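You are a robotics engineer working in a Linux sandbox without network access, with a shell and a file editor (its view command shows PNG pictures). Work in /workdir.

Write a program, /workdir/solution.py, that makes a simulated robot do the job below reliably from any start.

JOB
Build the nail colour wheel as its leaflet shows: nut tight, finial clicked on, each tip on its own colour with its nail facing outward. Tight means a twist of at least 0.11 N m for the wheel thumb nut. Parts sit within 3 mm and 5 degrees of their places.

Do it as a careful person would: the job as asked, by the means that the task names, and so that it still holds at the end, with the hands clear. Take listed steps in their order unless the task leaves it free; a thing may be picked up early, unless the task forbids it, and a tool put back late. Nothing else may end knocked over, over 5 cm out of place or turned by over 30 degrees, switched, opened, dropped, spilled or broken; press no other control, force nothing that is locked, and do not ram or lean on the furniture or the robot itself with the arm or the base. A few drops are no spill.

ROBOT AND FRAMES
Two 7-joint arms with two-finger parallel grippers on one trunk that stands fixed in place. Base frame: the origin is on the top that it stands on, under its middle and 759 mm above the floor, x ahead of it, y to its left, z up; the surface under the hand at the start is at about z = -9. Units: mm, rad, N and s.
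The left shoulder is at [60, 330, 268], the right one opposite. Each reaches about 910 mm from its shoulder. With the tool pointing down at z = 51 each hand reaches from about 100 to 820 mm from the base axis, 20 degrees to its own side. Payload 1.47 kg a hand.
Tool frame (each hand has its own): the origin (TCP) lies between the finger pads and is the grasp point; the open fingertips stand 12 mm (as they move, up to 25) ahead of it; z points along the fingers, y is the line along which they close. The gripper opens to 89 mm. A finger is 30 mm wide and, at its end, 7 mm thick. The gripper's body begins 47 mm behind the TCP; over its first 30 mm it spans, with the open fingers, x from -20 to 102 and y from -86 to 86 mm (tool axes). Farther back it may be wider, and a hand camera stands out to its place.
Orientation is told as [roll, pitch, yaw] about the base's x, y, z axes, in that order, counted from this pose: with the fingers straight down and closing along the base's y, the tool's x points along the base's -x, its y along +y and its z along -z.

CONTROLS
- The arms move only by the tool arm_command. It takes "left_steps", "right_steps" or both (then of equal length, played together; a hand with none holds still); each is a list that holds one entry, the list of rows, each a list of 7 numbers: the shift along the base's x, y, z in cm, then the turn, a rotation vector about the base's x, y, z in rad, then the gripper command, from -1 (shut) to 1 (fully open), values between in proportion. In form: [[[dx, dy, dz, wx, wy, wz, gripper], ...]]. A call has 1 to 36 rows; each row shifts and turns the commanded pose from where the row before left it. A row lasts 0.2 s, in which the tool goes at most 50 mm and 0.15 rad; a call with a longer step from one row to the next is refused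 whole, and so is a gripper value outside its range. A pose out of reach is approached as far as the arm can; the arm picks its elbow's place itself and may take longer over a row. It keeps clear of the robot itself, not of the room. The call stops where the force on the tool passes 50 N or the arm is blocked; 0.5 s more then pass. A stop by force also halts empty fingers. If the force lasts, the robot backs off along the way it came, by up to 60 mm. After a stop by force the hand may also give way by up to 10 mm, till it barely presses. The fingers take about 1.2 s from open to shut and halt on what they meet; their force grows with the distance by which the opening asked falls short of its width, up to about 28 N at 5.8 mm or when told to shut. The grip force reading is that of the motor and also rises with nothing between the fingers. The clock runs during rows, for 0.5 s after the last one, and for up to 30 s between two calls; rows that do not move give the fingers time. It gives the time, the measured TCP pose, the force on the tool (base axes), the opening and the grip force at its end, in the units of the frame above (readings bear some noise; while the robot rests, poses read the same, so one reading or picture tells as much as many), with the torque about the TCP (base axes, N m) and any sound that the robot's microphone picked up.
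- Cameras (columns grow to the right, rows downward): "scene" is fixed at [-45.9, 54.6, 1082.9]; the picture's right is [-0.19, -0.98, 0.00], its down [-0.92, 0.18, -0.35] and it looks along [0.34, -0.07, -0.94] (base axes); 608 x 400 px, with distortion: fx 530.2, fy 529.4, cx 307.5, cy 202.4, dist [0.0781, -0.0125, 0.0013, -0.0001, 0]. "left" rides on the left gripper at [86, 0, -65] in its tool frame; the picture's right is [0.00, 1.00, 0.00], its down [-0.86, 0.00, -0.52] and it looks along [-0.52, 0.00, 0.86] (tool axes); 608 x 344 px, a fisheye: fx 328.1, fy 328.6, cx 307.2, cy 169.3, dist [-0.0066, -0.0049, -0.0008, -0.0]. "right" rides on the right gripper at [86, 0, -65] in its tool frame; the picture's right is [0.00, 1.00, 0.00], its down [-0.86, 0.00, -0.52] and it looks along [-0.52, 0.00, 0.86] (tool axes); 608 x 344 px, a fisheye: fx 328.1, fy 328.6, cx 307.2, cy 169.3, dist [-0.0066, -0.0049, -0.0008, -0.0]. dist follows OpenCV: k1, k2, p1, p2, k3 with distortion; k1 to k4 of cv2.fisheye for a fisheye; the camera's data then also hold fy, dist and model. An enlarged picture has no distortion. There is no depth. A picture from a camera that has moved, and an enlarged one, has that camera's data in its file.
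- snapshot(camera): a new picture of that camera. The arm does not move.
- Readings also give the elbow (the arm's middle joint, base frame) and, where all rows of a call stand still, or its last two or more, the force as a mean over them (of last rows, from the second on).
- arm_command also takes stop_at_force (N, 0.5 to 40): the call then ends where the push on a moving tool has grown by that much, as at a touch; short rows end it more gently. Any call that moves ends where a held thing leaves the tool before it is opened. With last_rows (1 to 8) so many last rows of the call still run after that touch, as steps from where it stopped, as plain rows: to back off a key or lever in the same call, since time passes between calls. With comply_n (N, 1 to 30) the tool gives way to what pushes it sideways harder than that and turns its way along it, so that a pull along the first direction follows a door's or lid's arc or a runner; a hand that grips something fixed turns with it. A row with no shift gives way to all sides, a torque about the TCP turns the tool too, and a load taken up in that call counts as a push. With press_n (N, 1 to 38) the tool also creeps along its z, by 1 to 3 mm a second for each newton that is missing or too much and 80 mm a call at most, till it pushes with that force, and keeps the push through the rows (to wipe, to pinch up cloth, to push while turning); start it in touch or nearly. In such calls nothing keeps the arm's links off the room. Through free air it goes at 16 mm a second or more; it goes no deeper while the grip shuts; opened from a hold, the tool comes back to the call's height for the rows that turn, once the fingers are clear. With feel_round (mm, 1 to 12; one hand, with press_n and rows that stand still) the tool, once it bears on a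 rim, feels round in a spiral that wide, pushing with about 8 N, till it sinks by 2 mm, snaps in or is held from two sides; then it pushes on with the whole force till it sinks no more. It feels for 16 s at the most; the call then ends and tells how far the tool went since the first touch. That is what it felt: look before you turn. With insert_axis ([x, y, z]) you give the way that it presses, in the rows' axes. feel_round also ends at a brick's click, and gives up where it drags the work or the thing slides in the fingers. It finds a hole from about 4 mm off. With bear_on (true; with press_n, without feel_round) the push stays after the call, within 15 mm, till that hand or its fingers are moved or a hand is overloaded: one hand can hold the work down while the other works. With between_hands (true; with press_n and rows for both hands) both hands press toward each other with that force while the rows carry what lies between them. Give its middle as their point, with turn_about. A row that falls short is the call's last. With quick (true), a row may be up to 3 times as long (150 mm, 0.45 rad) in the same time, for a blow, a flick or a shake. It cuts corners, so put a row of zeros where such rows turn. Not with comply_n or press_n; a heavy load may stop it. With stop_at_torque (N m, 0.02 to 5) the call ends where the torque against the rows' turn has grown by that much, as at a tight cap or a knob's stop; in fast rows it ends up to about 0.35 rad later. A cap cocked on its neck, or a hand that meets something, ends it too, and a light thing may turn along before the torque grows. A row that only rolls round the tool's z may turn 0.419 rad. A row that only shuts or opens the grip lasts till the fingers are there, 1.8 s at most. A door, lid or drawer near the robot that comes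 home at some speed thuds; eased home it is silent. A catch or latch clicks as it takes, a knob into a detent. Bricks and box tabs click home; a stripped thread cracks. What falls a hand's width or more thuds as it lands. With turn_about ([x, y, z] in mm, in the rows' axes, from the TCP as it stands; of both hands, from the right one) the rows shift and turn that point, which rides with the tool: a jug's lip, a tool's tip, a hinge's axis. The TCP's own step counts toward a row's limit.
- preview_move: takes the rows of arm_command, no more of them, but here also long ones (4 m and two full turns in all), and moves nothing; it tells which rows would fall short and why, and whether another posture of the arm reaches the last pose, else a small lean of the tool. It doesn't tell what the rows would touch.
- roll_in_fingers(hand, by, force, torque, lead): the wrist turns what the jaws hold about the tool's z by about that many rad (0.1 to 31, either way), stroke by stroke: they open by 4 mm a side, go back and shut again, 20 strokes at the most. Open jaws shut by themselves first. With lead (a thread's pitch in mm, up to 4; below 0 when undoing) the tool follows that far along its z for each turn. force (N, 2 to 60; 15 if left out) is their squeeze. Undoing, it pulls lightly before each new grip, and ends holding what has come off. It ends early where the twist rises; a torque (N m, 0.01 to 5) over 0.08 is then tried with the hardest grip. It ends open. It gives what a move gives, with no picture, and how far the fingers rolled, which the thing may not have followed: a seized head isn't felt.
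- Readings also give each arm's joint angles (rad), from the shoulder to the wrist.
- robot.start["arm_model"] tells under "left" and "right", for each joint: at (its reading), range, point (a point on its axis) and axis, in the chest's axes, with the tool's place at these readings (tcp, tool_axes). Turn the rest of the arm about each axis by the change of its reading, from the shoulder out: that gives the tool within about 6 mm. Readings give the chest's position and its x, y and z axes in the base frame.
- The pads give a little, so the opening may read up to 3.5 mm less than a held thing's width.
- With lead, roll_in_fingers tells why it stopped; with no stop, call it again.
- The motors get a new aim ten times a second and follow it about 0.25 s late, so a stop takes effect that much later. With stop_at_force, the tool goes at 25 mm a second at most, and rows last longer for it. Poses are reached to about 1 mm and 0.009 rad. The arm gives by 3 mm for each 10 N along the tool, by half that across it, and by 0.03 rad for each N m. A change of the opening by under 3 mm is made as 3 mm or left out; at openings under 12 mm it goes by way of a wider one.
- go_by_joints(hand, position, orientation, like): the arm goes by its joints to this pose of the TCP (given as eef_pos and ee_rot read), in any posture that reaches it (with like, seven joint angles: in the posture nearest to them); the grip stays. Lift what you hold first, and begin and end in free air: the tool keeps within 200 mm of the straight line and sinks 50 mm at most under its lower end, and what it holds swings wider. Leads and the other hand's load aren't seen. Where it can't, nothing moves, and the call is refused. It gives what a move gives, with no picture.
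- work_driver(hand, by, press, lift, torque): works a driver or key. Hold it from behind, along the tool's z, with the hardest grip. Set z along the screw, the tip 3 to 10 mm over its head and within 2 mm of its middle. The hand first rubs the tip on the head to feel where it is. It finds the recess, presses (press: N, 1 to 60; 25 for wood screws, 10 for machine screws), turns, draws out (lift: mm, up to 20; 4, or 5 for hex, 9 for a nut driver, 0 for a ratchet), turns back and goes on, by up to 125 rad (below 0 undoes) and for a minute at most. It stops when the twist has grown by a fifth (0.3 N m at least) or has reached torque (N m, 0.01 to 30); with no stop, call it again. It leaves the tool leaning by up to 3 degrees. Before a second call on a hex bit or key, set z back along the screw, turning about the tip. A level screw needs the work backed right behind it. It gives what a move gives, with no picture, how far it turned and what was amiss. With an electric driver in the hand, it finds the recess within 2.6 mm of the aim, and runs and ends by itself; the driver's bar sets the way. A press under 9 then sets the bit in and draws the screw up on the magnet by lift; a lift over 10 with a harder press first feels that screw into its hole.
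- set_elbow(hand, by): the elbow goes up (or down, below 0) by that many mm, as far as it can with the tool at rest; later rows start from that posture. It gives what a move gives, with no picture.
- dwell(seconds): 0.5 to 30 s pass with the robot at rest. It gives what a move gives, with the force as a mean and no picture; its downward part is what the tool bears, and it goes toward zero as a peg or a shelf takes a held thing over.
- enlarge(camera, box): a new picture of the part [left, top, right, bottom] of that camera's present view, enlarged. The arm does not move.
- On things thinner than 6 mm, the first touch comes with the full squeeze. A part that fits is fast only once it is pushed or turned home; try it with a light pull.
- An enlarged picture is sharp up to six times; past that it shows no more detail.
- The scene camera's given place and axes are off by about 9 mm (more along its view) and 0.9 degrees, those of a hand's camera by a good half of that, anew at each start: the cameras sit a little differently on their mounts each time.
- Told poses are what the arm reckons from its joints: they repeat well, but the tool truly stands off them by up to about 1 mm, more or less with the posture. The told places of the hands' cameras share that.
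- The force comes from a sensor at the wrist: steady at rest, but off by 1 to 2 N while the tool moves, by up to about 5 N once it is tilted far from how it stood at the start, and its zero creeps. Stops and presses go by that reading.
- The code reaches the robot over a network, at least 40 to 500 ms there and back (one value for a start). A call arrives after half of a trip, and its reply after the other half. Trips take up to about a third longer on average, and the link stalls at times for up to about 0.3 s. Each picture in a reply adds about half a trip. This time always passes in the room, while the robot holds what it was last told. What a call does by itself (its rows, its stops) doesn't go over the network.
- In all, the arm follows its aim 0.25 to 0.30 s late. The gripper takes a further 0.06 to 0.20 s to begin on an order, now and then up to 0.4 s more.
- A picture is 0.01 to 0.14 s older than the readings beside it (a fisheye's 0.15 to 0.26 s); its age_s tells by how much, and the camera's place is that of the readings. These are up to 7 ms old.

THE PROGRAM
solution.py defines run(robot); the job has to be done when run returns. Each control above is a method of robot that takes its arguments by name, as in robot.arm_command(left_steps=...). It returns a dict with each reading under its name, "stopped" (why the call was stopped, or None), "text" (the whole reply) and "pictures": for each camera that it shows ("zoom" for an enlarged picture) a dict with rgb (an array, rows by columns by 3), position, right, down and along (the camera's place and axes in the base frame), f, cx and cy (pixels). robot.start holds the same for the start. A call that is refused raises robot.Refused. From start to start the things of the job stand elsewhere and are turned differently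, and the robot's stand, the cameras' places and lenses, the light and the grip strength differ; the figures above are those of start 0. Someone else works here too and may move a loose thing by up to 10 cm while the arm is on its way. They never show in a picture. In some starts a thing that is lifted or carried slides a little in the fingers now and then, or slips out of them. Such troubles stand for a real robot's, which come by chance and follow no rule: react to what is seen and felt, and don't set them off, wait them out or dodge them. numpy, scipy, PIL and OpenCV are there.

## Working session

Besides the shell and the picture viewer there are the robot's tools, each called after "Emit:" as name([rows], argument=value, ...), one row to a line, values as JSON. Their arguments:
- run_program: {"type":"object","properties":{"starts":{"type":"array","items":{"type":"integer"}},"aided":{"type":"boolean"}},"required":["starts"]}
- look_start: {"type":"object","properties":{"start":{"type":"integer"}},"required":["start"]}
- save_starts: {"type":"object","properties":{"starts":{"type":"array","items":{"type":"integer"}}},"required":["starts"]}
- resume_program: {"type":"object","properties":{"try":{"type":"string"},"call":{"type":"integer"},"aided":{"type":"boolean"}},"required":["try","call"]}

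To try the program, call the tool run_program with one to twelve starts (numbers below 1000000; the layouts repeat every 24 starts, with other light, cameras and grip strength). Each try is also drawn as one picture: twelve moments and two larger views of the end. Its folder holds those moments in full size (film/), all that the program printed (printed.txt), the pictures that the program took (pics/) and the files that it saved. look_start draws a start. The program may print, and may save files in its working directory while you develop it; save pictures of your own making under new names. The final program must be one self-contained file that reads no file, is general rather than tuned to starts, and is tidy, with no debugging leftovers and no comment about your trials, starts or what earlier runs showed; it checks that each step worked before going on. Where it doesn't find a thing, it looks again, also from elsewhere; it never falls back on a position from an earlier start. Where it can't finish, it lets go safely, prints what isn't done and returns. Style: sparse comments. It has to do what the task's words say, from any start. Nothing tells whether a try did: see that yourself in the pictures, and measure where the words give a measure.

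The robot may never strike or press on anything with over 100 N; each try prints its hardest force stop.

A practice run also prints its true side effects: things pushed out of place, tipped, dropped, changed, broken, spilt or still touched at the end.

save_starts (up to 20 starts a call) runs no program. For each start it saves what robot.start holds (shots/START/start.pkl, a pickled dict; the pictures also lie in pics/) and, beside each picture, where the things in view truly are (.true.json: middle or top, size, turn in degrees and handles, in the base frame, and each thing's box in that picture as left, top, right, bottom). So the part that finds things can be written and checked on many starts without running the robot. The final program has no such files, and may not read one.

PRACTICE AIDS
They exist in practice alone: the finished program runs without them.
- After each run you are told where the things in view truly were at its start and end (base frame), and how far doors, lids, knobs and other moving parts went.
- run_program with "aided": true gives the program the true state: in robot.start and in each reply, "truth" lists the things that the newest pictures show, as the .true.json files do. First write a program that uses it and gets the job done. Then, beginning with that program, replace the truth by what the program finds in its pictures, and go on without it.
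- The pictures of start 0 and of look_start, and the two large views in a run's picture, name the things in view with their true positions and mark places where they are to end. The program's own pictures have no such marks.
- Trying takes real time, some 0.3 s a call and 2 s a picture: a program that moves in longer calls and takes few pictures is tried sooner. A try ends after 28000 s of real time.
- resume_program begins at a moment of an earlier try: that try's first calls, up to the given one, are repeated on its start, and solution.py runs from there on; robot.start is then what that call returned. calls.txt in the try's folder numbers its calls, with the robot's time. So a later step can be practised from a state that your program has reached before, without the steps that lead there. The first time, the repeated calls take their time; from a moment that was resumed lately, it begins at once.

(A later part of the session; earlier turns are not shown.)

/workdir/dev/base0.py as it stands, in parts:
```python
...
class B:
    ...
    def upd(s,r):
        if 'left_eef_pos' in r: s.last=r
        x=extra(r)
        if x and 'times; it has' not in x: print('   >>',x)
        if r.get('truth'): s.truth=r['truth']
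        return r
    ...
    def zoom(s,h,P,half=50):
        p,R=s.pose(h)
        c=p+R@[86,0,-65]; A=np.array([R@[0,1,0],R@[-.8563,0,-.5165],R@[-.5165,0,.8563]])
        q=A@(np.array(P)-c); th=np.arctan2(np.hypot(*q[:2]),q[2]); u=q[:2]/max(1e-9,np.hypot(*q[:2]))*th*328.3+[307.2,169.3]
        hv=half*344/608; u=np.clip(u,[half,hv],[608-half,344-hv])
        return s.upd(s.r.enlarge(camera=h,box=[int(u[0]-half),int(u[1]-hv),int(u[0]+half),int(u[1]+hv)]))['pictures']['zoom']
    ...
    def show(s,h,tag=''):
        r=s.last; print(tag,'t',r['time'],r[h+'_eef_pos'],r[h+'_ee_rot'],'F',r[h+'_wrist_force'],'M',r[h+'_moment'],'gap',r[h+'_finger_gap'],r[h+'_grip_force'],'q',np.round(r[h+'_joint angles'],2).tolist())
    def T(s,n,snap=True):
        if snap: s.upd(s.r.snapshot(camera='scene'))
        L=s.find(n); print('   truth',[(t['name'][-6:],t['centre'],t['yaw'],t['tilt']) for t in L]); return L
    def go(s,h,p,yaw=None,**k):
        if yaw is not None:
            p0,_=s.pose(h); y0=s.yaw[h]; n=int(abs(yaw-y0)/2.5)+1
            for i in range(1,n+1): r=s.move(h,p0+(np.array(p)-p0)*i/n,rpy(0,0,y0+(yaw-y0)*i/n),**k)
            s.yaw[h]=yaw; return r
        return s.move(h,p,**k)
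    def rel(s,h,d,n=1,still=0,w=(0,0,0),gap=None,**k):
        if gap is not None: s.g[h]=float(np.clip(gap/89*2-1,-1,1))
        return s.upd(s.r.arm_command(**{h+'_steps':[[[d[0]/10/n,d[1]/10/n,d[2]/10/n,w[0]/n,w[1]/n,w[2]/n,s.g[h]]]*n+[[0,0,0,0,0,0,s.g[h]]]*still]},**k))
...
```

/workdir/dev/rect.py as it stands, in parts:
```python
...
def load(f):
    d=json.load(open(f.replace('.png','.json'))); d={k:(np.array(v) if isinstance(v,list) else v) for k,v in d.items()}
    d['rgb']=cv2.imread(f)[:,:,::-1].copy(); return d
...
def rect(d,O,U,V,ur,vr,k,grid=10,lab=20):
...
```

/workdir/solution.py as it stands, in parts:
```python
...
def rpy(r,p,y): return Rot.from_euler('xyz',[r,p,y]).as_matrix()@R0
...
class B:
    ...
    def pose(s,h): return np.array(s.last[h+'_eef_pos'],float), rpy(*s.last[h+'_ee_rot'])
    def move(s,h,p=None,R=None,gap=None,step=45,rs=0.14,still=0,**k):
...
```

```bash
cd /workdir; R=$(ls -d runs/* | tail -1); sed 's/ q \[.*//' $R/printed.txt | head -50
```

```text
 t 14.8 [253.7, -212.4, 37.9] [0.005, -0.002, 1.569] F [-0.1, 0.1, 0.1] M [-0.02, 0.0, 0.01] gap 35.6 0.0
grip t 16.2 [253.7, -212.4, 37.9] [0.003, -0.003, 1.569] F [-0.1, 0.1, 0.1] M [-0.02, 0.0, 0.01] gap 23.8 27.5
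above t 21.9 [240.3, -43.1, 137.4] [0.004, -0.003, 1.569] F [-0.1, 0.3, -0.1] M [-0.05, 0.0, 0.01] gap 23.8 28.1
   >> taken
   truth [('collar', [240.0, -43.0, 114.0], -119.0, 0)]
   >> stopped in row 9 (right hand): the force on the tool changed by as much as was asked; the commanded pose now lies on the row's line, as far along as the tool got
down t 24.9 [241.2, -42.8, 104.4] [0.002, -0.003, 1.569] F [1.0, 0.5, -0.4] M [-0.02, -0.07, 0.01] gap 23.0 27.8
   >> taken
   truth [('collar', [241.0, -43.0, 81.0], -122.0, 1)]
   >> taken
   truth [('collar', [241.0, -42.0, 30.0], -138.0, 0)]
grip wheel t 33.8 [197.5, 188.2, 31.1] [0.006, 0.002, 3.142] F [0.3, -0.5, 0.4] M [0.0, -0.06, -0.05] gap 32.0 27.8
above t 38.3 [240.8, -42.7, 130.1] [0.007, 0.0, -3.141] F [0.1, 0.2, -1.3] M [-0.02, 0.04, 0.01] gap 32.0 27.8
   >> taken
   truth [(' wheel', [241.0, -43.0, 109.0], 18.0, 0)]
   >> stopped in row 10 (right hand): the force on the tool changed by as much as was asked; the commanded pose now lies on the row's line, as far along as the tool got
down t 41.3 [241.5, -42.9, 92.2] [0.007, 0.001, -3.14] F [0.0, 0.2, -1.4] M [-0.04, 0.02, 0.01] gap 32.0 27.5
   >> taken
   truth [(' wheel', [242.0, -43.0, 71.0], 18.0, 1)]
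   >> taken
   truth [(' wheel', [242.0, -43.0, 56.0], 18.0, 0)]
grip nut t 55.0 [274.7, 65.8, 28.1] [0.0, 0.002, 1.267] F [-0.1, 0.0, 0.1] M [-0.02, -0.01, 0.0] gap 25.6 27.8
above t 60.9 [241.2, -43.8, 127.1] [0.002, -0.005, 2.995] F [-0.1, -0.1, -0.3] M [0.01, 0.0, 0.02] gap 25.6 27.9
   >> taken
   truth [('mb nut', [240.0, -44.0, 106.0], 21.0, 0)]
   >> stopped in row 5 (right hand): the force on the tool changed by as much as was asked; the commanded pose now lies on the row's line, as far along as the tool got
down t 62.8 [240.7, -42.9, 121.9] [0.002, -0.004, 2.997] F [-0.3, -0.3, 0.7] M [-0.02, 0.01, 0.0] gap 25.6 27.4
   >> taken
   truth [('mb nut', [240.0, -43.0, 101.0], 21.0, 0)]
   >> fingers rolled: 1.047 | strokes: 1 | stopped: the grip shut on nothing
roll t 82.5 [239.8, -41.8, 119.7] [-0.002, 0.0, -1.189] F [0.0, 0.0, -0.1] M [0.0, 0.03, -0.01] gap 0.0 23.1
   >> taken
   truth [('mb nut', [241.0, -43.0, 81.0], -40.0, 0)]
   truth [('l foot', [241.0, -43.0, 46.0], -2.0, 0)]
   truth [(' wheel', [242.0, -43.0, 56.0], 18.0, 0)]
   >> fingers rolled: 0.0 | strokes: 0 | stopped: the jaws are shut, and hold nothing
roll t 84.9 [239.8, -41.8, 119.7] [-0.002, 0.0, -1.189] F [-0.1, -0.1, -0.1] M [0.01, 0.01, -0.01] gap 0.0 22.6
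   >> taken
   truth [('mb nut', [241.0, -43.0, 81.0], -40.0, 0)]
   truth [('l foot', [241.0, -43.0, 46.0], -2.0, 0)]
   truth [(' wheel', [242.0, -43.0, 56.0], 18.0, 0)]
   >> fingers rolled: 0.0 | strokes: 0 | stopped: the jaws are shut, and hold nothing
roll t 87.3 [239.7, -41.8, 119.7] [-0.002, 0.0, -1.189] F [0.0, -0.1, 0.0] M [0.01, 0.02, -0.01] gap 0.0 22.5
   >> taken
   truth [('mb nut', [241.0, -43.0, 81.0], -40.0, 0)]
   truth [('l foot', [241.0, -43.0, 46.0], -2.0, 0)]
   truth [(' wheel', [242.0, -43.0, 56.0], 18.0, 0)]
   >> fingers rolled: 0.0 | strokes: 0 | stopped: the jaws are shut, and hold nothing
roll t 89.7 [239.8, -41.8, 119.7] [-0.002, 0.0, -1.189] F [-0.1, -0.1, -0.1] M [0.01, 0.01, -0.01] gap 0.0 22.5
   >> taken
```

```bash
cd /workdir; R=$(ls -d runs/* | tail -1); ls $R/pics/*zoom.png $R/pics/*right.png | tr '\n' ' '; python3 - <<'E'
import sys,glob;sys.path.insert(0,'dev')
from rect import *
R='runs/008_start15/pics/'
z=sorted(glob.glob(R+'*zoom.png'))
a=[rect(load(z[i]),[241,-43,-1],[1,0,0],[0,0,1],(-40,30),(-10,120),4,10,10) for i in (0,4,5,6)]+[rect(load(z[2]),[275,66,-1],[1,0,0],[0,0,1],(-25,15),(-20,45),8,5,5)]
a=np.hstack(a)
b=np.hstack([cv2.imread(f)[:,64:544] for f in sorted(glob.glob(R+'*right.png'))[1:]])
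cv2.imwrite('/tmp/m.png',np.vstack([a,b]))
E
```

```text
runs/008_start15/pics/000_right.png runs/008_start15/pics/004_zoom.png runs/008_start15/pics/005_zoom.png runs/008_start15/pics/006_zoom.png runs/008_start15/pics/017_zoom.png runs/008_start15/pics/018_right.png runs/008_start15/pics/032_right.png runs/008_start15/pics/038_zoom.png runs/008_start15/pics/048_right.png runs/008_start15/pics/051_zoom.png runs/008_start15/pics/065_zoom.png 
```

View /tmp/m.png

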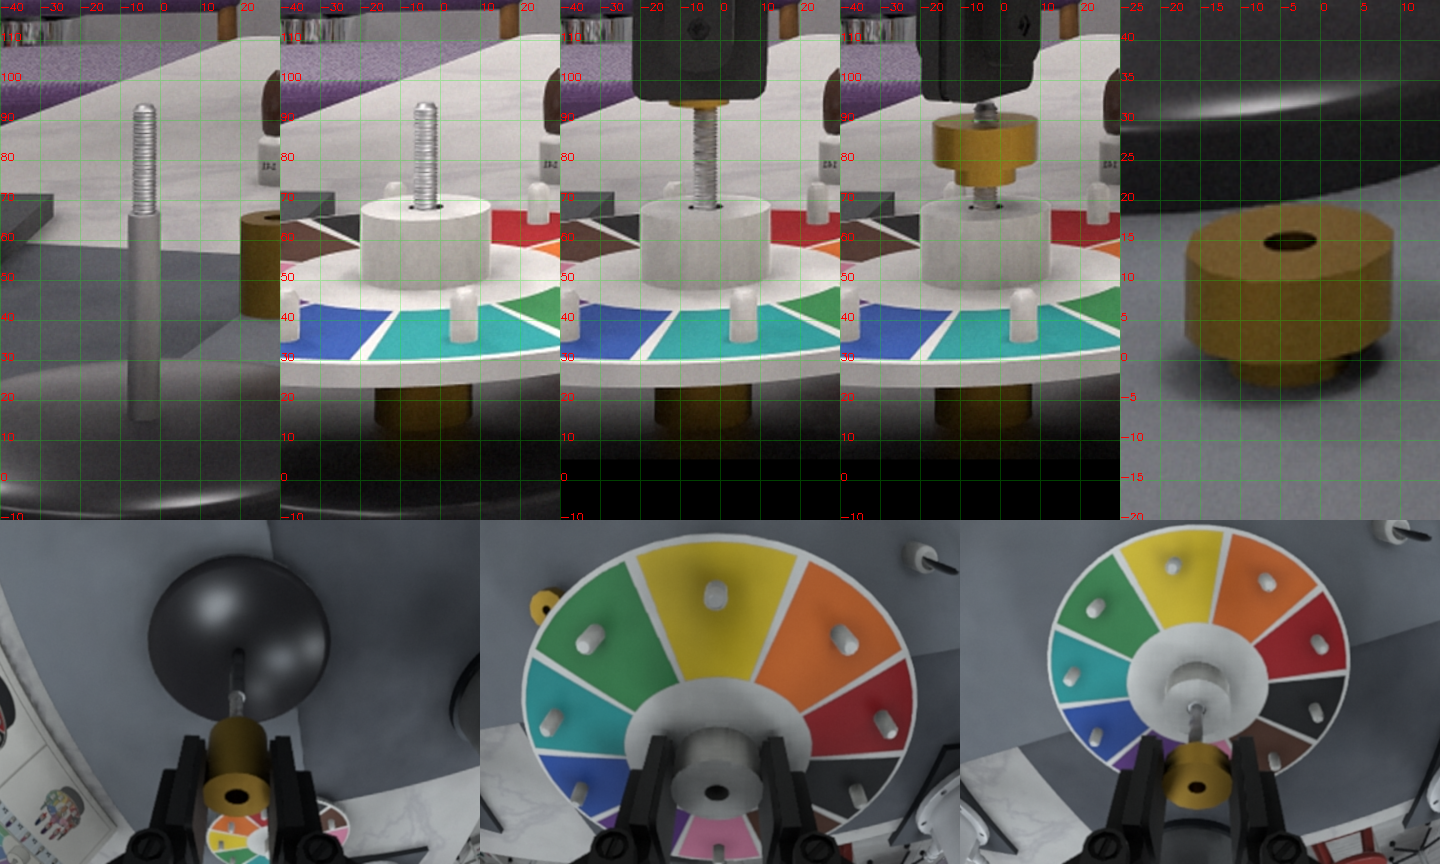

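```bash
cd /workdir; cat dev/base0.py | sed "s/and 'times; it has' not in x/and 'times; it has' not in x and x!='taken'/; s/,'q',np.round(r\[h+'_joint angles'\],2).tolist())/)/; s/print('   >>',x)/print('   >>',x.replace('the commanded pose now lies on the row\\\\'s line, as far along as the tool got','').replace('the force on the tool changed by as much as was asked','F'))/" > dev/base1.py; cat dev/base1.py > solution.py; cat >> solution.py <<'E'
def run(robot):
    b=B(robot); h='right'; Z=(0,0,0); FP=np.array([241,-43,70.]); b.yaw[h]=2*np.pi-1.189
    b.rel(h,(0,0,10),gap=38,still=4)
    b.go(h,[241,-43,125],3.); b.go(h,[241,-43,101])
    for i in range(4):
        r=b.upd(robot.roll_in_fingers(hand=h,by=31,lead=1.0,torque=0.14)); b.show(h,'roll'); b.T('nut'); b.T('foot',0); b.T('shade wheel',0)
    b.zoom('left',FP+[0,0,30],51)
    b.rel(h,(0,0,80),2,gap=40)
E
tail -2 runs/008_start15/calls.txt
```

```text
57 94.7 s snapshot
58 94.8 s enlarge
```

Emit:
resume_program(try="008_start15", call=58, aided=true)

```text
start 15: the program ran to its end; ended at 278 s after 13 calls; force stops 0; side effects: none; picture: runs/009_start15/film.png
truly, at the start (base frame, mm): wheel foot middle [241.0, -43.0, 46.0], turned -2.0 degrees; wheel collar middle [254.0, -213.0, 14.0], turned -119.0 degrees; shade wheel middle [198.0, 189.0, 10.0], turned 18.0 degrees; shade tip middle [265.0, -258.0, 24.0], turned -81.0 degrees; shade tip middle [379.0, -513.0, 16.0], turned 139.0 degrees; shade tip middle [440.0, -299.0, 24.0], turned 78.0 degrees; shade tip middle [373.0, -378.0, 24.0], turned -159.0 degrees; shade tip middle [300.0, -233.0, 24.0], turned -97.0 degrees; shade tip middle [467.0, -401.0, 24.0], turned -134.0 degrees; shade tip middle [310.0,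 -313.0, 24.0], turned -77.0 degrees; shade tip middle [357.0, -338.0, 24.0], turned 4.0 degrees; shade tip middle [223.0, -466.0, 16.0], turned -161.0 degrees; shade tip middle [312.0, -167.0, 24.0], turned -107.0 degrees; wheel thumb nut middle [275.0, 66.0, 7.0], turned -78.0 degrees; wheel finial middle [401.0, -230.0, 11.0], turned -150.0 degrees; colour wheel leaflet middle [528.0, 10.0, 124.0], turned -77.0 degrees
truly, at the end (base frame, mm): wheel foot middle [241.0, -43.0, 46.0], turned -3.0 degrees; wheel collar middle [241.0, -42.0, 30.0], turned -139.0 degrees; shade wheel middle [241.0, -43.0, 56.0], turned 18.0 degrees; shade tip middle [265.0, -258.0, 24.0], turned -81.0 degrees; shade tip middle [379.0, -513.0, 16.0], turned 139.0 degrees; shade tip middle [440.0, -299.0, 24.0], turned 78.0 degrees; shade tip middle [373.0, -378.0, 24.0], turned -159.0 degrees; shade tip middle [300.0, -233.0, 24.0], turned -97.0 degrees; shade tip middle [467.0, -401.0, 24.0], turned -134.0 degrees; shade tip middle [310.0, -313.0, 24.0], turned -77.0 degrees; shade tip middle [357.0, -337.0, 24.0], turned 4.0 degrees; shade tip middle [223.0, -466.0, 16.0], turned -161.0 degrees; shade tip middle [312.0, -167.0, 24.0], turned -107.0 degrees; wheel thumb nut middle [241.0, -43.0, 75.0], turned -41.0 degrees; wheel finial middle [398.0, -227.0, 11.0], turned 158.0 degrees; wheel board middle [315.0, -68.0, -5.0], turned -78.0 degrees
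   >> fingers rolled: 17.104 | strokes: 6
roll t 165.2 [241.4, -42.8, 98.7] [0.003, -0.016, 1.597] F [0.0, 0.1, 0.3] M [-0.02, 0.0, -0.01] gap 38.2 0.1
   truth [('mb nut', [241.0, -43.0, 78.0], 58.0, 0)]
   truth [('l foot', [241.0, -43.0, 46.0], -2.0, 0)]
   truth [(' wheel', [241.0, -43.0, 56.0], 18.0, 0)]
   >> fingers rolled: 15.708 | strokes: 6
roll t 228.3 [240.9, -43.2, 96.5] [-0.014, -0.016, 1.588] F [0.0, 0.1, 0.2] M [-0.02, 0.01, -0.01] gap 38.2 0.2
   truth [('mb nut', [241.0, -42.0, 76.0], -125.0, 0)]
   truth [('l foot', [241.0, -42.0, 46.0], -2.0, 0)]
   truth [(' wheel', [241.0, -43.0, 56.0], 18.0, 0)]
   >> fingers rolled: 4.311 | strokes: 4 | stopped: the twist at the wrist rose to the torque asked for
roll t 264.5 [241.0, -42.7, 95.0] [-0.003, 0.019, -2.079] F [0.2, 0.2, 0.2] M [-0.02, 0.04, -0.01] gap 37.1 0.1
   truth [('mb nut', [241.0, -43.0, 75.0], -38.0, 0)]
   truth [('l foot', [241.0, -43.0, 46.0], -3.0, 0)]
   truth [(' wheel', [241.0, -43.0, 56.0], 18.0, 0)]
   >> fingers rolled: 0.0 | strokes: 2 | stopped: the twist at the wrist rose to the torque asked for
roll t 276.9 [240.8, -42.8, 93.9] [-0.002, 0.019, -2.079] F [0.1, 0.1, 0.3] M [-0.02, 0.03, 0.01] gap 38.2 0.0
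   truth [('mb nut', [241.0, -43.0, 75.0], -41.0, 0)]
   truth [('l foot', [241.0, -43.0, 46.0], -3.0, 0)]
   truth [(' wheel', [241.0, -43.0, 56.0], 18.0, 0)]
```

```bash
cd /workdir
cat dev/base1.py > solution.py; cat >> solution.py <<'E'
def run(robot):
    b=B(robot); h='right'; Z=(0,0,0); FP=np.array([241,-43,70.]); b.yaw[h]=2*np.pi-2.079; b.g[h]=-.1
    b.go(h,[241,-43,160],3.14); robot.enlarge(camera=h,box=[132,0,476,344]); b.zoom(h,[241,-43,50],150)
    b.go(h,[241,-43,95]); b.rel(h,Z,gap=0); b.rel(h,Z,still=2); b.show(h)
    for i in range(8):
        b.rel(h,Z,w=(0,0,-0.012),still=2); b.show(h,'tw')
    b.T('foot'); b.T('nut',0)
    b.rel(h,Z,gap=40); b.rel(h,(0,0,70),2)
    b.go(h,[398,-227,160],1.57); b.zoom(h,[398,-227,11],60); b.T('finial',0)
E
```

```text
(no output)
```

Emit:
resume_program(try="009_start15", call=71, aided=true)

```text
start 15: the program ran to its end; ended at 301 s after 19 calls; force stops 0; side effects: none; picture: runs/010_start15/film.png
truly, at the start (base frame, mm): wheel foot middle [241.0, -43.0, 46.0], turned -2.0 degrees; wheel collar middle [254.0, -213.0, 14.0], turned -119.0 degrees; shade wheel middle [198.0, 189.0, 10.0], turned 18.0 degrees; shade tip middle [265.0, -258.0, 24.0], turned -81.0 degrees; shade tip middle [379.0, -513.0, 16.0], turned 139.0 degrees; shade tip middle [440.0, -299.0, 24.0], turned 78.0 degrees; shade tip middle [373.0, -378.0, 24.0], turned -159.0 degrees; shade tip middle [300.0, -233.0, 24.0], turned -97.0 degrees; shade tip middle [467.0, -401.0, 24.0], turned -134.0 degrees; shade tip middle [310.0, -313.0, 24.0], turned -77.0 degrees; shade tip middle [357.0, -338.0, 24.0], turned 4.0 degrees; shade tip middle [223.0, -466.0, 16.0], turned -161.0 degrees; shade tip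 middle [312.0, -167.0, 24.0], turned -107.0 degrees; wheel thumb nut middle [275.0, 66.0, 7.0], turned -78.0 degrees; wheel finial middle [401.0, -230.0, 11.0], turned -150.0 degrees; colour wheel leaflet middle [528.0, 10.0, 124.0], turned -77.0 degrees
truly, at the end (base frame, mm): wheel foot middle [241.0, -43.0, 46.0], turned -3.0 degrees; wheel collar middle [241.0, -42.0, 30.0], turned -139.0 degrees; shade wheel middle [241.0, -43.0, 56.0], turned 18.0 degrees; shade tip middle [265.0, -258.0, 24.0], turned -81.0 degrees; shade tip middle [379.0, -513.0, 16.0], turned 139.0 degrees; shade tip middle [440.0, -299.0, 24.0], turned 78.0 degrees; shade tip middle [373.0, -378.0, 24.0], turned -159.0 degrees; shade tip middle [300.0, -233.0, 24.0], turned -97.0 degrees; shade tip middle [467.0, -401.0, 24.0], turned -134.0 degrees; shade tip middle [310.0, -313.0, 24.0], turned -77.0 degrees; shade tip middle [357.0, -337.0, 24.0], turned 4.0 degrees; shade tip middle [223.0, -466.0, 16.0], turned -161.0 degrees; shade tip middle [312.0, -167.0, 24.0], turned -107.0 degrees; wheel thumb nut middle [241.0, -43.0, 75.0], turned -41.0 degrees; wheel finial middle [398.0, -227.0, 11.0], turned 158.0 degrees; wheel board middle [315.0, -68.0, -5.0], turned -78.0 degrees
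 t 285.0 [240.9, -42.7, 95.7] [0.002, 0.0, 3.14] F [-0.5, -0.3, 0.4] M [-0.05, 0.04, -0.03] gap 25.2 27.7
tw t 286.3 [240.9, -42.6, 95.7] [0.0, -0.004, 3.133] F [-0.3, 0.3, 0.4] M [-0.05, 0.03, 0.0] gap 25.2 27.8
tw t 287.6 [240.9, -42.6, 95.7] [0.002, -0.004, 3.122] F [0.1, 0.2, 0.5] M [-0.02, 0.05, 0.11] gap 25.2 28.2
tw t 288.9 [240.8, -42.6, 95.7] [0.0, -0.005, 3.112] F [0.1, 0.2, 0.6] M [-0.01, 0.05, 0.13] gap 25.2 28.1
tw t 290.2 [240.8, -42.6, 95.6] [0.0, -0.005, 3.1] F [0.3, 0.1, 0.5] M [-0.02, 0.03, 0.18] gap 24.8 27.9
tw t 291.4 [240.8, -42.6, 95.6] [0.0, -0.005, 3.087] F [0.5, 0.3, 0.5] M [-0.02, 0.05, 0.17] gap 24.8 27.3
tw t 292.7 [240.8, -42.7, 95.6] [0.0, -0.005, 3.075] F [0.4, 0.0, 0.4] M [-0.01, 0.04, 0.19] gap 24.8 27.4
tw t 294.0 [240.9, -42.6, 95.5] [-0.001, -0.004, 3.067] F [0.5, 0.2, 0.3] M [0.0, 0.03, 0.24] gap 24.8 27.1
tw t 295.3 [240.9, -42.6, 95.5] [0.0, -0.003, 3.056] F [0.6, 0.0, 0.4] M [-0.01, 0.01, 0.27] gap 24.8 27.6
   truth [('l foot', [241.0, -43.0, 46.0], -3.0, 0)]
   truth [('mb nut', [241.0, -43.0, 75.0], -41.0, 0)]
   truth [('finial', [398.0, -227.0, 11.0], 158.0, 77)]
```

```bash
cd /workdir; R=$(ls -d runs/* | tail -1); tail -1 $R/calls.txt; python3 - $R <<'E'
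import sys,glob;sys.path.insert(0,'dev')
from rect import *
z=sorted(glob.glob(sys.argv[1]+'/pics/*zoom.png'))[-3:]
for f in z: d=load(f); print(d['rgb'].shape,d['f'],d['cx'],d['cy'])
a=[rect(load(z[1]),[241,-43,50],[1,0,0],[0,1,0],(-90,90),(-90,90),3,10,20),rect(load(z[2]),[398,-227,11],[1,0,0],[0,1,0],(-30,30),(-30,30),9,5,5)]
cv2.imwrite('/tmp/m.png',np.hstack(a))
E
```

```text
90 301.0 s enlarge
(608, 608, 3) 464.0 311.0 297.8
(608, 608, 3) 589.1 306.7 361.2
(608, 608, 3) 1602.9 304.9 566.6
```

View /tmp/m.png

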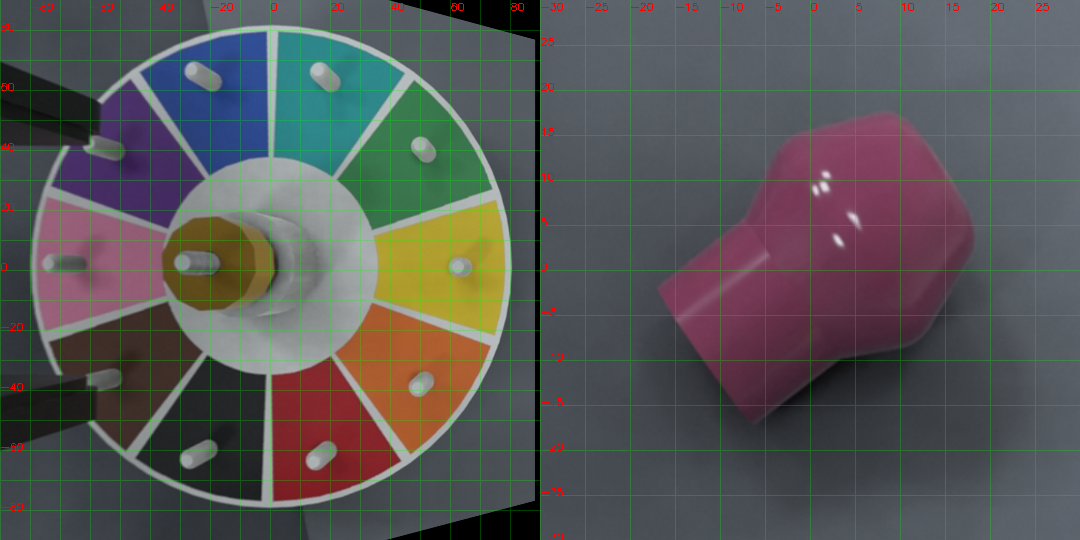

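```bash
cd /workdir
cat dev/base1.py > solution.py; cat >> solution.py <<'E'
def run(robot):
    b=B(robot); h='right'; Z=(0,0,0); FP=np.array([241,-43,70.]); b.yaw[h]=1.57; b.g[h]=-.1
    a=np.radians(39); u=np.array([np.cos(a),np.sin(a),0]); E=np.array([398,-227,12])+u*5
    b.go(h,E+[0,0,140],a+np.pi,gap=38); b.go(h,E+[0,0,18]); b.rel(h,Z,gap=0); b.show(h,'grip'); b.rel(h,(0,0,90),2); b.T('finial')
    E=np.array([370,-90,12.])
    b.go(h,E+[0,0,108],np.pi/2); b.go(h,E+[0,0,18.5]); b.rel(h,Z,gap=38); b.rel(h,(0,0,90),2); t=b.T('finial')[0]
    # top now points to -y
    E=np.array(t['centre'])+[0,-5,1]
    R=rpy(0,-np.radians(52),np.pi/2); g=np.array([-6,0,17.])
    b.move(h,E-R@g+[0,0,90],R); b.move(h,E-R@g,stop_at_force=6); b.rel(h,Z,gap=0); b.show(h,'grip2'); b.rel(h,(0,0,90),2); b.T('finial')
    R=rpy(0,np.radians(26),np.pi/2); E=np.array([370,-90,20.])
    b.move(h,E-R@g+[0,0,90],R); b.move(h,E-R@g+[0,0,8]); b.T('finial'); b.rel(h,(0,0,-12),6,stop_at_force=3); b.show(h,'set'); b.T('finial')
    b.rel(h,Z,gap=40); b.rel(h,(0,0,90),2); t=b.T('finial')[0]; b.zoom('left',t['centre'],51)
    E=np.array(t['centre'])
    b.go(h,E+[0,0,100],2.); b.go(h,E+[0,0,18]); b.rel(h,Z,gap=0); b.show(h,'grip3'); b.rel(h,(0,0,120),3)
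    b.go(h,[241,-43,150]); b.go(h,[241,-43,132]); b.T('finial'); b.zoom('left',FP+[0,0,30],51); b.zoom(h,[241,-43,110],70)
    b.rel(h,(0,0,-20),10,stop_at_force=5); b.show(h,'touch'); b.T('finial')
    for i in range(14):
        b.rel(h,(0,0,-1),1,still=2); b.show(h,'push')
    b.T('finial'); b.rel(h,Z,gap=40); b.rel(h,(0,0,60),2); b.T('finial'); b.zoom('left',FP+[0,0,30],51)
    P=np.array([312,-167,24.]); y=np.radians(-107-90+360)
    b.go(h,P+[0,0,140],y,gap=30); b.go(h,P+[0,0,6]); b.rel(h,Z,gap=0); b.show(h,'griptip'); b.rel(h,(0,0,120),3)
    b.go(h,[304,-43,150],np.pi); b.go(h,[304,-43,97]); b.show(h); b.zoom(h,[304,-43,80],90); b.T('tip')
    for i in range(20):
        b.rel(h,(0,0,-1),1,still=2); b.show(h,'push')
    b.rel(h,Z,gap=28); b.rel(h,(0,0,80),2); b.T('tip'); b.zoom('left',[304,-43,75],51)
E
```

```text
(no output)
```

Emit:
resume_program(try="010_start15", call=90, aided=true)

```text
start 15: the program ran to its end; ended at 406 s after 86 calls; force stops 0; side effects: none; picture: runs/011_start15/film.png
truly, at the start (base frame, mm): wheel foot middle [241.0, -43.0, 46.0], turned -2.0 degrees; wheel collar middle [254.0, -213.0, 14.0], turned -119.0 degrees; shade wheel middle [198.0, 189.0, 10.0], turned 18.0 degrees; shade tip middle [265.0, -258.0, 24.0], turned -81.0 degrees; shade tip middle [379.0, -513.0, 16.0], turned 139.0 degrees; shade tip middle [440.0, -299.0, 24.0], turned 78.0 degrees; shade tip middle [373.0, -378.0, 24.0], turned -159.0 degrees; shade tip middle [300.0, -233.0, 24.0], turned -97.0 degrees; shade tip middle [467.0, -401.0, 24.0], turned -134.0 degrees; shade tip middle [310.0, -313.0, 24.0], turned -77.0 degrees; shade tip middle [357.0, -338.0, 24.0], turned 4.0 degrees; shade tip middle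 [223.0, -466.0, 16.0], turned -161.0 degrees; shade tip middle [312.0, -167.0, 24.0], turned -107.0 degrees; wheel thumb nut middle [275.0, 66.0, 7.0], turned -78.0 degrees; wheel finial middle [401.0, -230.0, 11.0], turned -150.0 degrees; colour wheel leaflet middle [528.0, 10.0, 124.0], turned -77.0 degrees
truly, at the end (base frame, mm): wheel foot middle [241.0, -42.0, 46.0], turned -3.0 degrees; wheel collar middle [240.0, -42.0, 30.0], turned -139.0 degrees; shade wheel middle [240.0, -42.0, 56.0], turned 17.0 degrees; shade tip middle [265.0, -258.0, 24.0], turned -81.0 degrees; shade tip middle [379.0, -513.0, 16.0], turned 139.0 degrees; shade tip middle [440.0, -299.0, 24.0], turned 78.0 degrees; shade tip middle [373.0, -378.0, 24.0], turned -159.0 degrees; shade tip middle [300.0, -233.0, 24.0], turned -97.0 degrees; shade tip middle [467.0, -401.0, 24.0], turned -134.0 degrees; shade tip middle [310.0, -313.0, 24.0], turned -77.0 degrees; shade tip middle [357.0, -337.0, 24.0], turned 4.0 degrees; shade tip middle [223.0, -466.0, 16.0], turned -161.0 degrees; shade tip middle [304.0, -43.0, 75.0], turned -90.0 degrees; wheel thumb nut middle [241.0, -42.0, 75.0], turned -41.0 degrees; wheel finial middle [241.0, -42.0, 101.0], turned 79.0 degrees; wheel board middle [315.0, -68.0, -5.0], turned -78.0 degrees
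303.7, -43.1, 95.3] [0.0, -0.002, 3.14] F [0.0, 0.4, 0.2] M [-0.06, 0.02, 0.0] gap 18.0 27.6
push t 380.0 [303.8, -43.3, 94.2] [0.0, -0.002, 3.14] F [0.0, 0.4, 0.2] M [-0.06, 0.03, -0.01] gap 18.0 27.8
push t 381.3 [303.5, -43.2, 93.1] [0.0, -0.002, 3.14] F [0.0, 0.5, 0.3] M [-0.07, 0.03, -0.01] gap 18.0 28.0
push t 382.6 [303.5, -43.3, 92.1] [0.0, -0.002, 3.14] F [0.1, 0.5, 0.4] M [-0.06, 0.03, 0.0] gap 18.0 28.1
push t 384.0 [303.5, -43.3, 92.1] [0.0, -0.002, 3.14] F [-0.1, 0.4, 0.5] M [-0.06, 0.01, -0.01] gap 18.0 28.3
push t 385.3 [303.9, -43.4, 91.2] [0.0, -0.002, 3.14] F [0.3, 0.4, 0.9] M [-0.06, 0.03, 0.0] gap 18.0 28.3
push t 386.6 [303.7, -42.9, 90.5] [0.0, -0.002, 3.14] F [-0.4, 0.4, 2.9] M [-0.05, 0.02, -0.01] gap 18.0 27.7
push t 388.1 [304.4, -43.8, 88.6] [0.0, 0.0, 3.138] F [1.7, 0.2, 0.0] M [-0.06, -0.08, -0.01] gap 18.0 27.7
push t 389.4 [304.7, -42.9, 88.0] [0.0, 0.002, 3.138] F [2.6, 0.4, 0.9] M [-0.07, -0.07, -0.01] gap 18.0 27.8
push t 390.6 [304.6, -44.0, 87.2] [0.0, 0.0, 3.138] F [2.5, 0.3, 0.9] M [-0.04, -0.05, -0.01] gap 18.0 27.9
push t 391.9 [304.7, -43.3, 86.3] [0.0, 0.002, 3.138] F [2.9, 0.3, 1.0] M [-0.06, -0.06, -0.01] gap 18.0 27.7
push t 393.2 [304.6, -43.4, 84.1] [0.0, 0.0, 3.14] F [0.9, 0.4, 0.6] M [-0.06, 0.0, 0.0] gap 18.0 28.2
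push t 394.5 [304.5, -43.7, 83.6] [0.0, 0.0, 3.138] F [2.2, 0.3, 0.5] M [-0.08, -0.05, 0.0] gap 18.0 27.9
push t 395.8 [304.4, -43.0, 83.2] [0.0, 0.002, 3.138] F [3.0, 0.4, 1.0] M [-0.08, -0.05, 0.0] gap 18.0 28.1
push t 397.1 [304.4, -43.8, 82.5] [0.0, 0.0, 3.138] F [2.7, 0.5, 1.0] M [-0.08, -0.03, 0.0] gap 18.0 27.7
push t 398.4 [304.5, -43.5, 80.4] [0.0, -0.002, 3.14] F [1.0, 0.4, 0.8] M [-0.1, -0.01, 0.0] gap 18.0 27.9
push t 399.7 [305.0, -43.4, 79.6] [0.0, -0.002, 3.138] F [0.9, 0.5, 1.1] M [-0.08, 0.01, -0.01] gap 18.0 27.9
push t 401.0 [305.0, -43.3, 79.4] [-0.002, 0.0, 3.138] F [1.8, 0.7, 2.9] M [-0.05, 0.0, -0.01] gap 18.0 28.5
push t 402.3 [305.0, -43.1, 79.2] [-0.002, 0.0, 3.138] F [2.9, -0.1, 5.0] M [-0.09, -0.02, 0.02] gap 18.0 27.6
   truth [('de tip', [265.0, -258.0, 24.0], -81.0, 0), ('de tip', [379.0, -513.0, 16.0], 139.0, 0), ('de tip', [440.0, -299.0, 24.0], 78.0, 0), ('de tip', [373.0, -378.0, 24.0], -159.0, 0), ('de tip', [300.0, -233.0, 24.0], -97.0, 0), ('de tip', [467.0, -401.0, 24.0], -134.0, 0), ('de tip', [310.0, -313.0, 24.0], -77.0, 0), ('de tip', [357.0, -337.0, 24.0], 4.0, 0), ('de tip', [223.0, -466.0, 16.0], -161.0, 0), ('de tip', [304.0, -43.0, 75.0], -90.0, 0)]
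```

```bash
cd /workdir; R=$(ls -d runs/* | tail -1); head -42 $R/printed.txt | sed 's/\] \[[^]]*\] F/] F/; s/ M \[[^]]*\]//'
```

```text
grip t 308.0 [401.5, -223.7, 30.1] F [0.2, 0.1, 0.6] gap 25.2 27.5
   truth [('finial', [398.0, -226.0, 101.0], 158.0, 78)]
   truth [('finial', [371.0, -86.0, 11.0], 28.0, 77)]
   >> stopped in row 3 (right hand): F; 
STOP stopped in row 3 (right hand): the force on the tool changed by as much as was asked; the commanded pose now lies on the row's line, as far along as the tool got
grip2 t 325.0 [371.0, -107.9, 33.9] F [-0.3, 0.9, 1.8] gap 21.6 28.1
   truth [('finial', [372.0, -87.0, 101.0], 27.0, 78)]
   truth [('finial', [371.0, -106.0, 20.0], 71.0, 6)]
   >> stopped in row 4 (right hand): F; 
set t 331.8 [370.5, -87.7, 42.4] F [-0.1, 0.2, 0.6] gap 21.6 27.8
   truth [('finial', [371.0, -106.0, 16.0], 71.0, 6)]
   truth [('finial', [372.0, -106.0, 15.0], 71.0, 0)]
grip3 t 339.1 [371.5, -106.0, 33.5] F [0.2, 0.0, 0.2] gap 25.6 27.8
   truth [('finial', [242.0, -44.0, 114.0], 71.0, 0)]
   >> stopped in row 5 (right hand): F; 
touch t 345.2 [242.2, -43.3, 127.5] F [0.2, 0.0, 0.5] gap 25.6 28.1
   truth [('finial', [242.0, -44.0, 109.0], 71.0, 0)]
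push t 346.7 [242.3, -43.0, 127.5] F [-0.4, -0.4, 2.7] gap 25.6 27.8
push t 348.0 [242.4, -42.9, 127.5] F [-1.0, -1.7, 5.5] gap 25.6 28.3
push t 349.3 [242.3, -42.9, 127.4] F [-0.3, -1.3, 7.2] gap 25.6 27.9
push t 350.6 [242.4, -42.8, 127.4] F [-0.8, -2.3, 9.7] gap 25.6 27.8
push t 351.9 [242.4, -42.9, 127.4] F [-1.4, -3.5, 12.4] gap 25.6 27.7
push t 353.2 [242.5, -42.8, 127.4] F [-2.1, -4.7, 15.0] gap 25.6 27.8
push t 354.5 [242.5, -42.7, 127.4] F [-2.6, -5.8, 17.6] gap 25.6 28.6
push t 355.8 [242.6, -42.5, 127.4] F [-3.2, -6.9, 20.3] gap 25.6 27.8
push t 357.1 [243.4, -41.4, 126.8] F [-1.6, -5.2, 19.6] gap 25.6 28.3
push t 358.4 [243.8, -41.1, 126.4] F [-0.3, -3.7, 19.2] gap 25.6 27.6
push t 359.6 [245.6, -39.8, 124.5] F [4.3, -0.1, 15.0] gap 25.2 27.9
push t 360.9 [244.4, -41.2, 117.8] F [4.1, 1.9, 3.1] gap 25.2 28.5
push t 362.2 [244.3, -41.0, 117.7] F [3.9, 1.0, 4.6] gap 25.2 28.2
push t 363.6 [244.2, -40.8, 117.6] F [3.3, -0.2, 7.4] gap 25.2 27.3
   truth [('finial', [244.0, -42.0, 102.0], 74.0, 12)]
   truth [('finial', [241.0, -42.0, 101.0], 79.0, 0)]
griptip t 372.0 [312.0, -167.2, 30.0] F [0.0, 0.4, 0.3] gap 18.0 28.5
 t 375.7 [303.7, -43.0, 97.1] F [-0.1, 0.3, 0.3] gap 18.0 28.1
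   truth [('de tip', [265.0, -258.0, 24.0], -81.0, 0), ('de tip', [379.0, -513.0, 16.0], 139.0, 0), ('de tip', [440.0, -299.0, 24.0], 78.0, 0), ('de tip', [373.0, -378.0, 24.0], -159.0, 0), ('de tip', [300.0, -233.0, 24.0], -97.0, 0), ('de tip', [467.0, -401.0, 24.0], -134.0, 0), ('de tip', [310.0, -313.0, 24.0], -77.0, 0), ('de tip', [357.0, -337.0, 24.0], 4.0, 0), ('de tip', [223.0, -466.0, 16.0], -161.0, 0), ('de tip', [303.0, -43.0, 91.0], -90.0, 0)]
push t 377.4 [304.0, -43.2, 96.4] F [0.1, 0.3, 0.3] gap 18.0 27.5
push t 378.7 [303.7, -43.1, 95.3] F [0.0, 0.4, 0.2] gap 18.0 27.6
push t 380.0 [303.8, -43.3, 94.2] F [0.0, 0.4, 0.2] gap 18.0 27.8
push t 381.3 [303.5, -43.2, 93.1] F [0.0, 0.5, 0.3] gap 18.0 28.0
push t 382.6 [303.5, -43.3, 92.1] F [0.1, 0.5, 0.4] gap 18.0 28.1
push t 384.0 [303.5, -43.3, 92.1] F [-0.1, 0.4, 0.5] gap 18.0 28.3
```

```bash
cd /workdir; cat dev/base1.py > solution.py; cat >> solution.py <<'E'
def run(robot):
    b=B(robot); h='right'; Z=(0,0,0); FP=np.array([241,-43,70.]); b.yaw[h]=3.14; b.g[h]=-.4
    b.go(h,[241,-42,160],gap=0); b.rel(h,Z,gap=0); b.go(h,[241,-42,143])
    for i in range(14):
        r=b.rel(h,(0,0,-1),1,still=2); print(r['right_eef_pos'][2],r['right_wrist_force'])
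    b.rel(h,(0,0,40),1); b.T('finial'); b.zoom('left',FP+[0,0,30],51)
    b.rel(h,Z,gap=28); b.go(h,[304,-43,170]);b.go(h,[304,-43,82]); b.rel(h,Z,gap=0)
    for i in range(6):
        r=b.rel(h,(0,0,-1),1,still=2); print(r['right_eef_pos'][2],r['right_wrist_force'])
    for i in range(6):
        r=b.rel(h,(0,0,2),1,still=2); print(r['right_eef_pos'][2],r['right_wrist_force'])
    b.rel(h,(0,0,150),4)
    b.move(h,[330,0,250],rpy(0,-1.3,np.pi/2)); p,R=b.pose(h); b.zoom('left',p+R@[0,0,30],51)
E
```

```text
(no output)
```

Emit:
resume_program(try="011_start15", call=176, aided=true)

```text
start 15: the program ran to its end; ended at 454 s after 39 calls; force stops 0; side effects: cw black is still touched; picture: runs/012_start15/film.png
truly, at the start (base frame, mm): wheel foot middle [241.0, -43.0, 46.0], turned -2.0 degrees; wheel collar middle [254.0, -213.0, 14.0], turned -119.0 degrees; shade wheel middle [198.0, 189.0, 10.0], turned 18.0 degrees; shade tip middle [265.0, -258.0, 24.0], turned -81.0 degrees; shade tip middle [379.0, -513.0, 16.0], turned 139.0 degrees; shade tip middle [440.0, -299.0, 24.0], turned 78.0 degrees; shade tip middle [373.0, -378.0, 24.0], turned -159.0 degrees; shade tip middle [300.0, -233.0, 24.0], turned -97.0 degrees; shade tip middle [467.0, -401.0, 24.0], turned -134.0 degrees; shade tip middle [310.0, -313.0, 24.0], turned -77.0 degrees; shade tip middle [357.0, -338.0, 24.0], turned 4.0 degrees; shade tip middle [223.0, -466.0, 16.0], turned -161.0 degrees; shade tip middle [312.0, -167.0, 24.0], turned -107.0 degrees; wheel thumb nut middle [275.0, 66.0, 7.0], turned -78.0 degrees; wheel finial middle [401.0, -230.0, 11.0], turned -150.0 degrees; colour wheel leaflet middle [528.0, 10.0, 124.0], turned -77.0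 degrees
truly, at the end (base frame, mm): wheel foot middle [241.0, -42.0, 46.0], turned -3.0 degrees; wheel collar middle [240.0, -41.0, 30.0], turned -139.0 degrees; shade wheel middle [241.0, -42.0, 56.0], turned 16.0 degrees; shade tip middle [265.0, -258.0, 24.0], turned -81.0 degrees; shade tip middle [379.0, -513.0, 16.0], turned 139.0 degrees; shade tip middle [440.0, -299.0, 24.0], turned 78.0 degrees; shade tip middle [373.0, -378.0, 24.0], turned -159.0 degrees; shade tip middle [300.0, -232.0, 24.0], turned -97.0 degrees; shade tip middle [467.0, -400.0, 24.0], turned -134.0 degrees; shade tip middle [310.0, -313.0, 24.0], turned -77.0 degrees; shade tip middle [357.0, -337.0, 24.0], turned 4.0 degrees; shade tip middle [223.0, -466.0, 16.0], turned -161.0 degrees; shade tip middle [330.0, 5.0, 246.0], turned 180.0 degrees; wheel thumb nut middle [241.0, -42.0, 75.0], turned -41.0 degrees; wheel finial middle [241.0, -42.0, 99.0], turned 80.0 degrees; colour wheel leaflet middle [528.0, 10.0, 124.0], turned -77.0 degrees
142.4 [0.1, 0.5, 0.3]
141.3 [0.1, 0.5, 0.3]
140.9 [0.1, 0.6, 1.9]
140.8 [0.0, 0.2, 3.3]
140.8 [-0.2, -0.7, 5.8]
140.7 [-0.5, -1.7, 8.4]
140.7 [-0.2, -1.7, 10.2]
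140.6 [-0.5, -2.3, 12.4]
140.5 [-0.9, -3.0, 14.7]
   >> heard: snap
139.5 [-2.1, -3.9, 17.0]
139.5 [-1.5, -4.8, 18.0]
139.5 [-3.3, -4.6, 20.3]
139.4 [-2.8, -3.8, 21.8]
139.5 [-3.1, -4.9, 24.2]
   truth [('finial', [241.0, -42.0, 99.0], 80.0, 0)]
80.8 [0.2, 0.5, 0.6]
80.3 [0.4, 0.4, 1.9]
80.3 [0.1, 0.2, 3.2]
79.9 [-0.3, -0.4, 6.1]
79.5 [-0.3, -0.6, 7.8]
79.3 [0.7, -0.7, 9.3]
79.4 [0.7, 0.0, 5.4]
80.0 [1.8, 0.5, 1.1]
81.9 [0.1, 0.4, 0.2]
84.0 [0.1, 0.4, 0.1]
85.9 [0.1, 0.5, 0.0]
88.1 [0.0, 0.3, 0.2]
```

```bash
cd /workdir; R=$(ls -d runs/* | tail -1); python3 - $R <<'E'
import sys,glob;sys.path.insert(0,'dev')
from rect import *
z=sorted(glob.glob(sys.argv[1]+'/pics/*zoom.png'))[-2:]
y=sorted(glob.glob('runs/011_start15/pics/*zoom.png'))[-6:]
r=lambda f:cv2.resize(cv2.imread(f),(420,420),interpolation=cv2.INTER_AREA)
a=[rect(load(z[0]),[237,-42,-1],[1,0,0],[0,0,1],(-30,30),(62,122),7,5,10),r(z[1]),r(y[2]),r(y[4])]
cv2.imwrite('/tmp/m.png',np.hstack(a))
E
```

```text
(no output)
```

View /tmp/m.png

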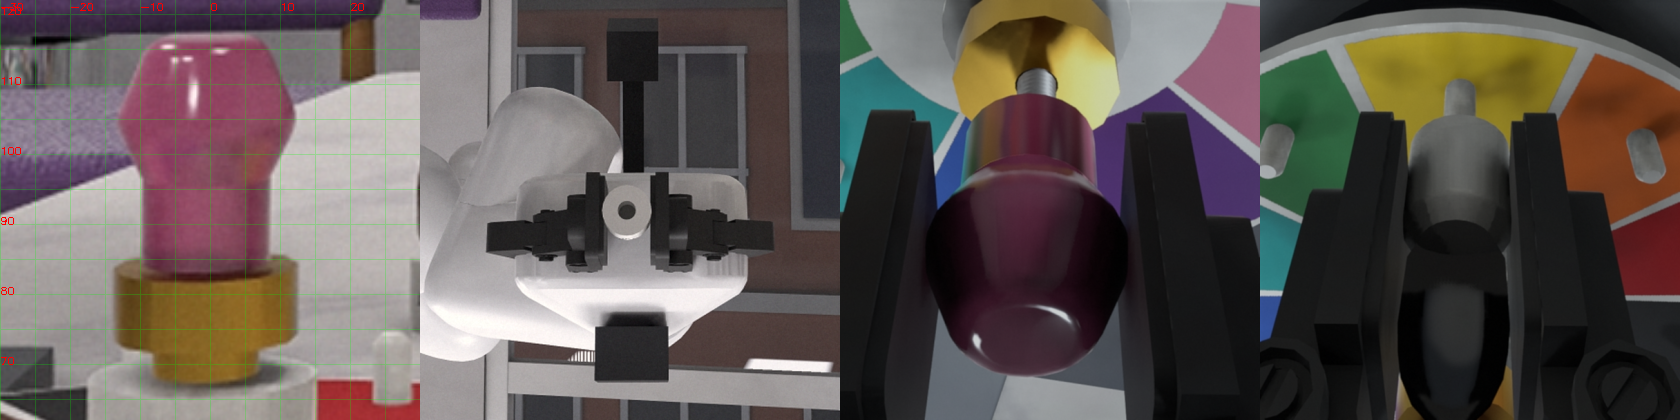

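```bash
cd /workdir
cat dev/base1.py > solution.py; cat >> solution.py <<'E'
def run(robot):
    b=B(robot); h='right'; Z=(0,0,0)
    b.move('left',[200,650,330])
    b.go(h,[400,-400,250],2.); b.go(h,[241,-43,200],3.); b.go(h,[241,-43,60],gap=25); b.rel(h,Z,gap=0); b.rel(h,(0,0,15),2,still=3); b.show(h,'foot')
    b.go(h,[330,-60,75],4.); b.rel(h,(0,0,-16),4,stop_at_force=3); b.rel(h,Z,gap=30); b.rel(h,(0,0,150),4); b.T('foot')
    b.upd(robot.go_by_joints(hand=h,position=[460,-330,330],orientation=[0,0,3.14],like=[0,-.3,0,2,0,1.3,0])); print(b.last['right_joint angles'])
    t=time.time()
    for z in (20,150):
      print('z',z)
      for r in (110,130,150,170,190,210,240,270,300,330,690,710,720):
        s=''
        for psi in range(-180,181,30):
            p=robot.preview_move(right_steps=[[[0,0,-13,0,0,float(np.radians(psi)),-.3],[(r-400)/10,0,0,0,0,0,-.3],[0,0,(z-200)/10,0,0,0,-.3]]])['text']
            s+='.' if 'every row' in p else 'B' if 'body' in p else 'J'+p.split('joint ')[1][0] if 'joint ' in p else 'R' if 'reach' in p.split(';')[0] else '?'
            s+=' '
            if psi==0: q=p
        print(r,s,q[28:110] if z==20 else '')
    print(time.time()-t)
E
```

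```text
(no output)
```

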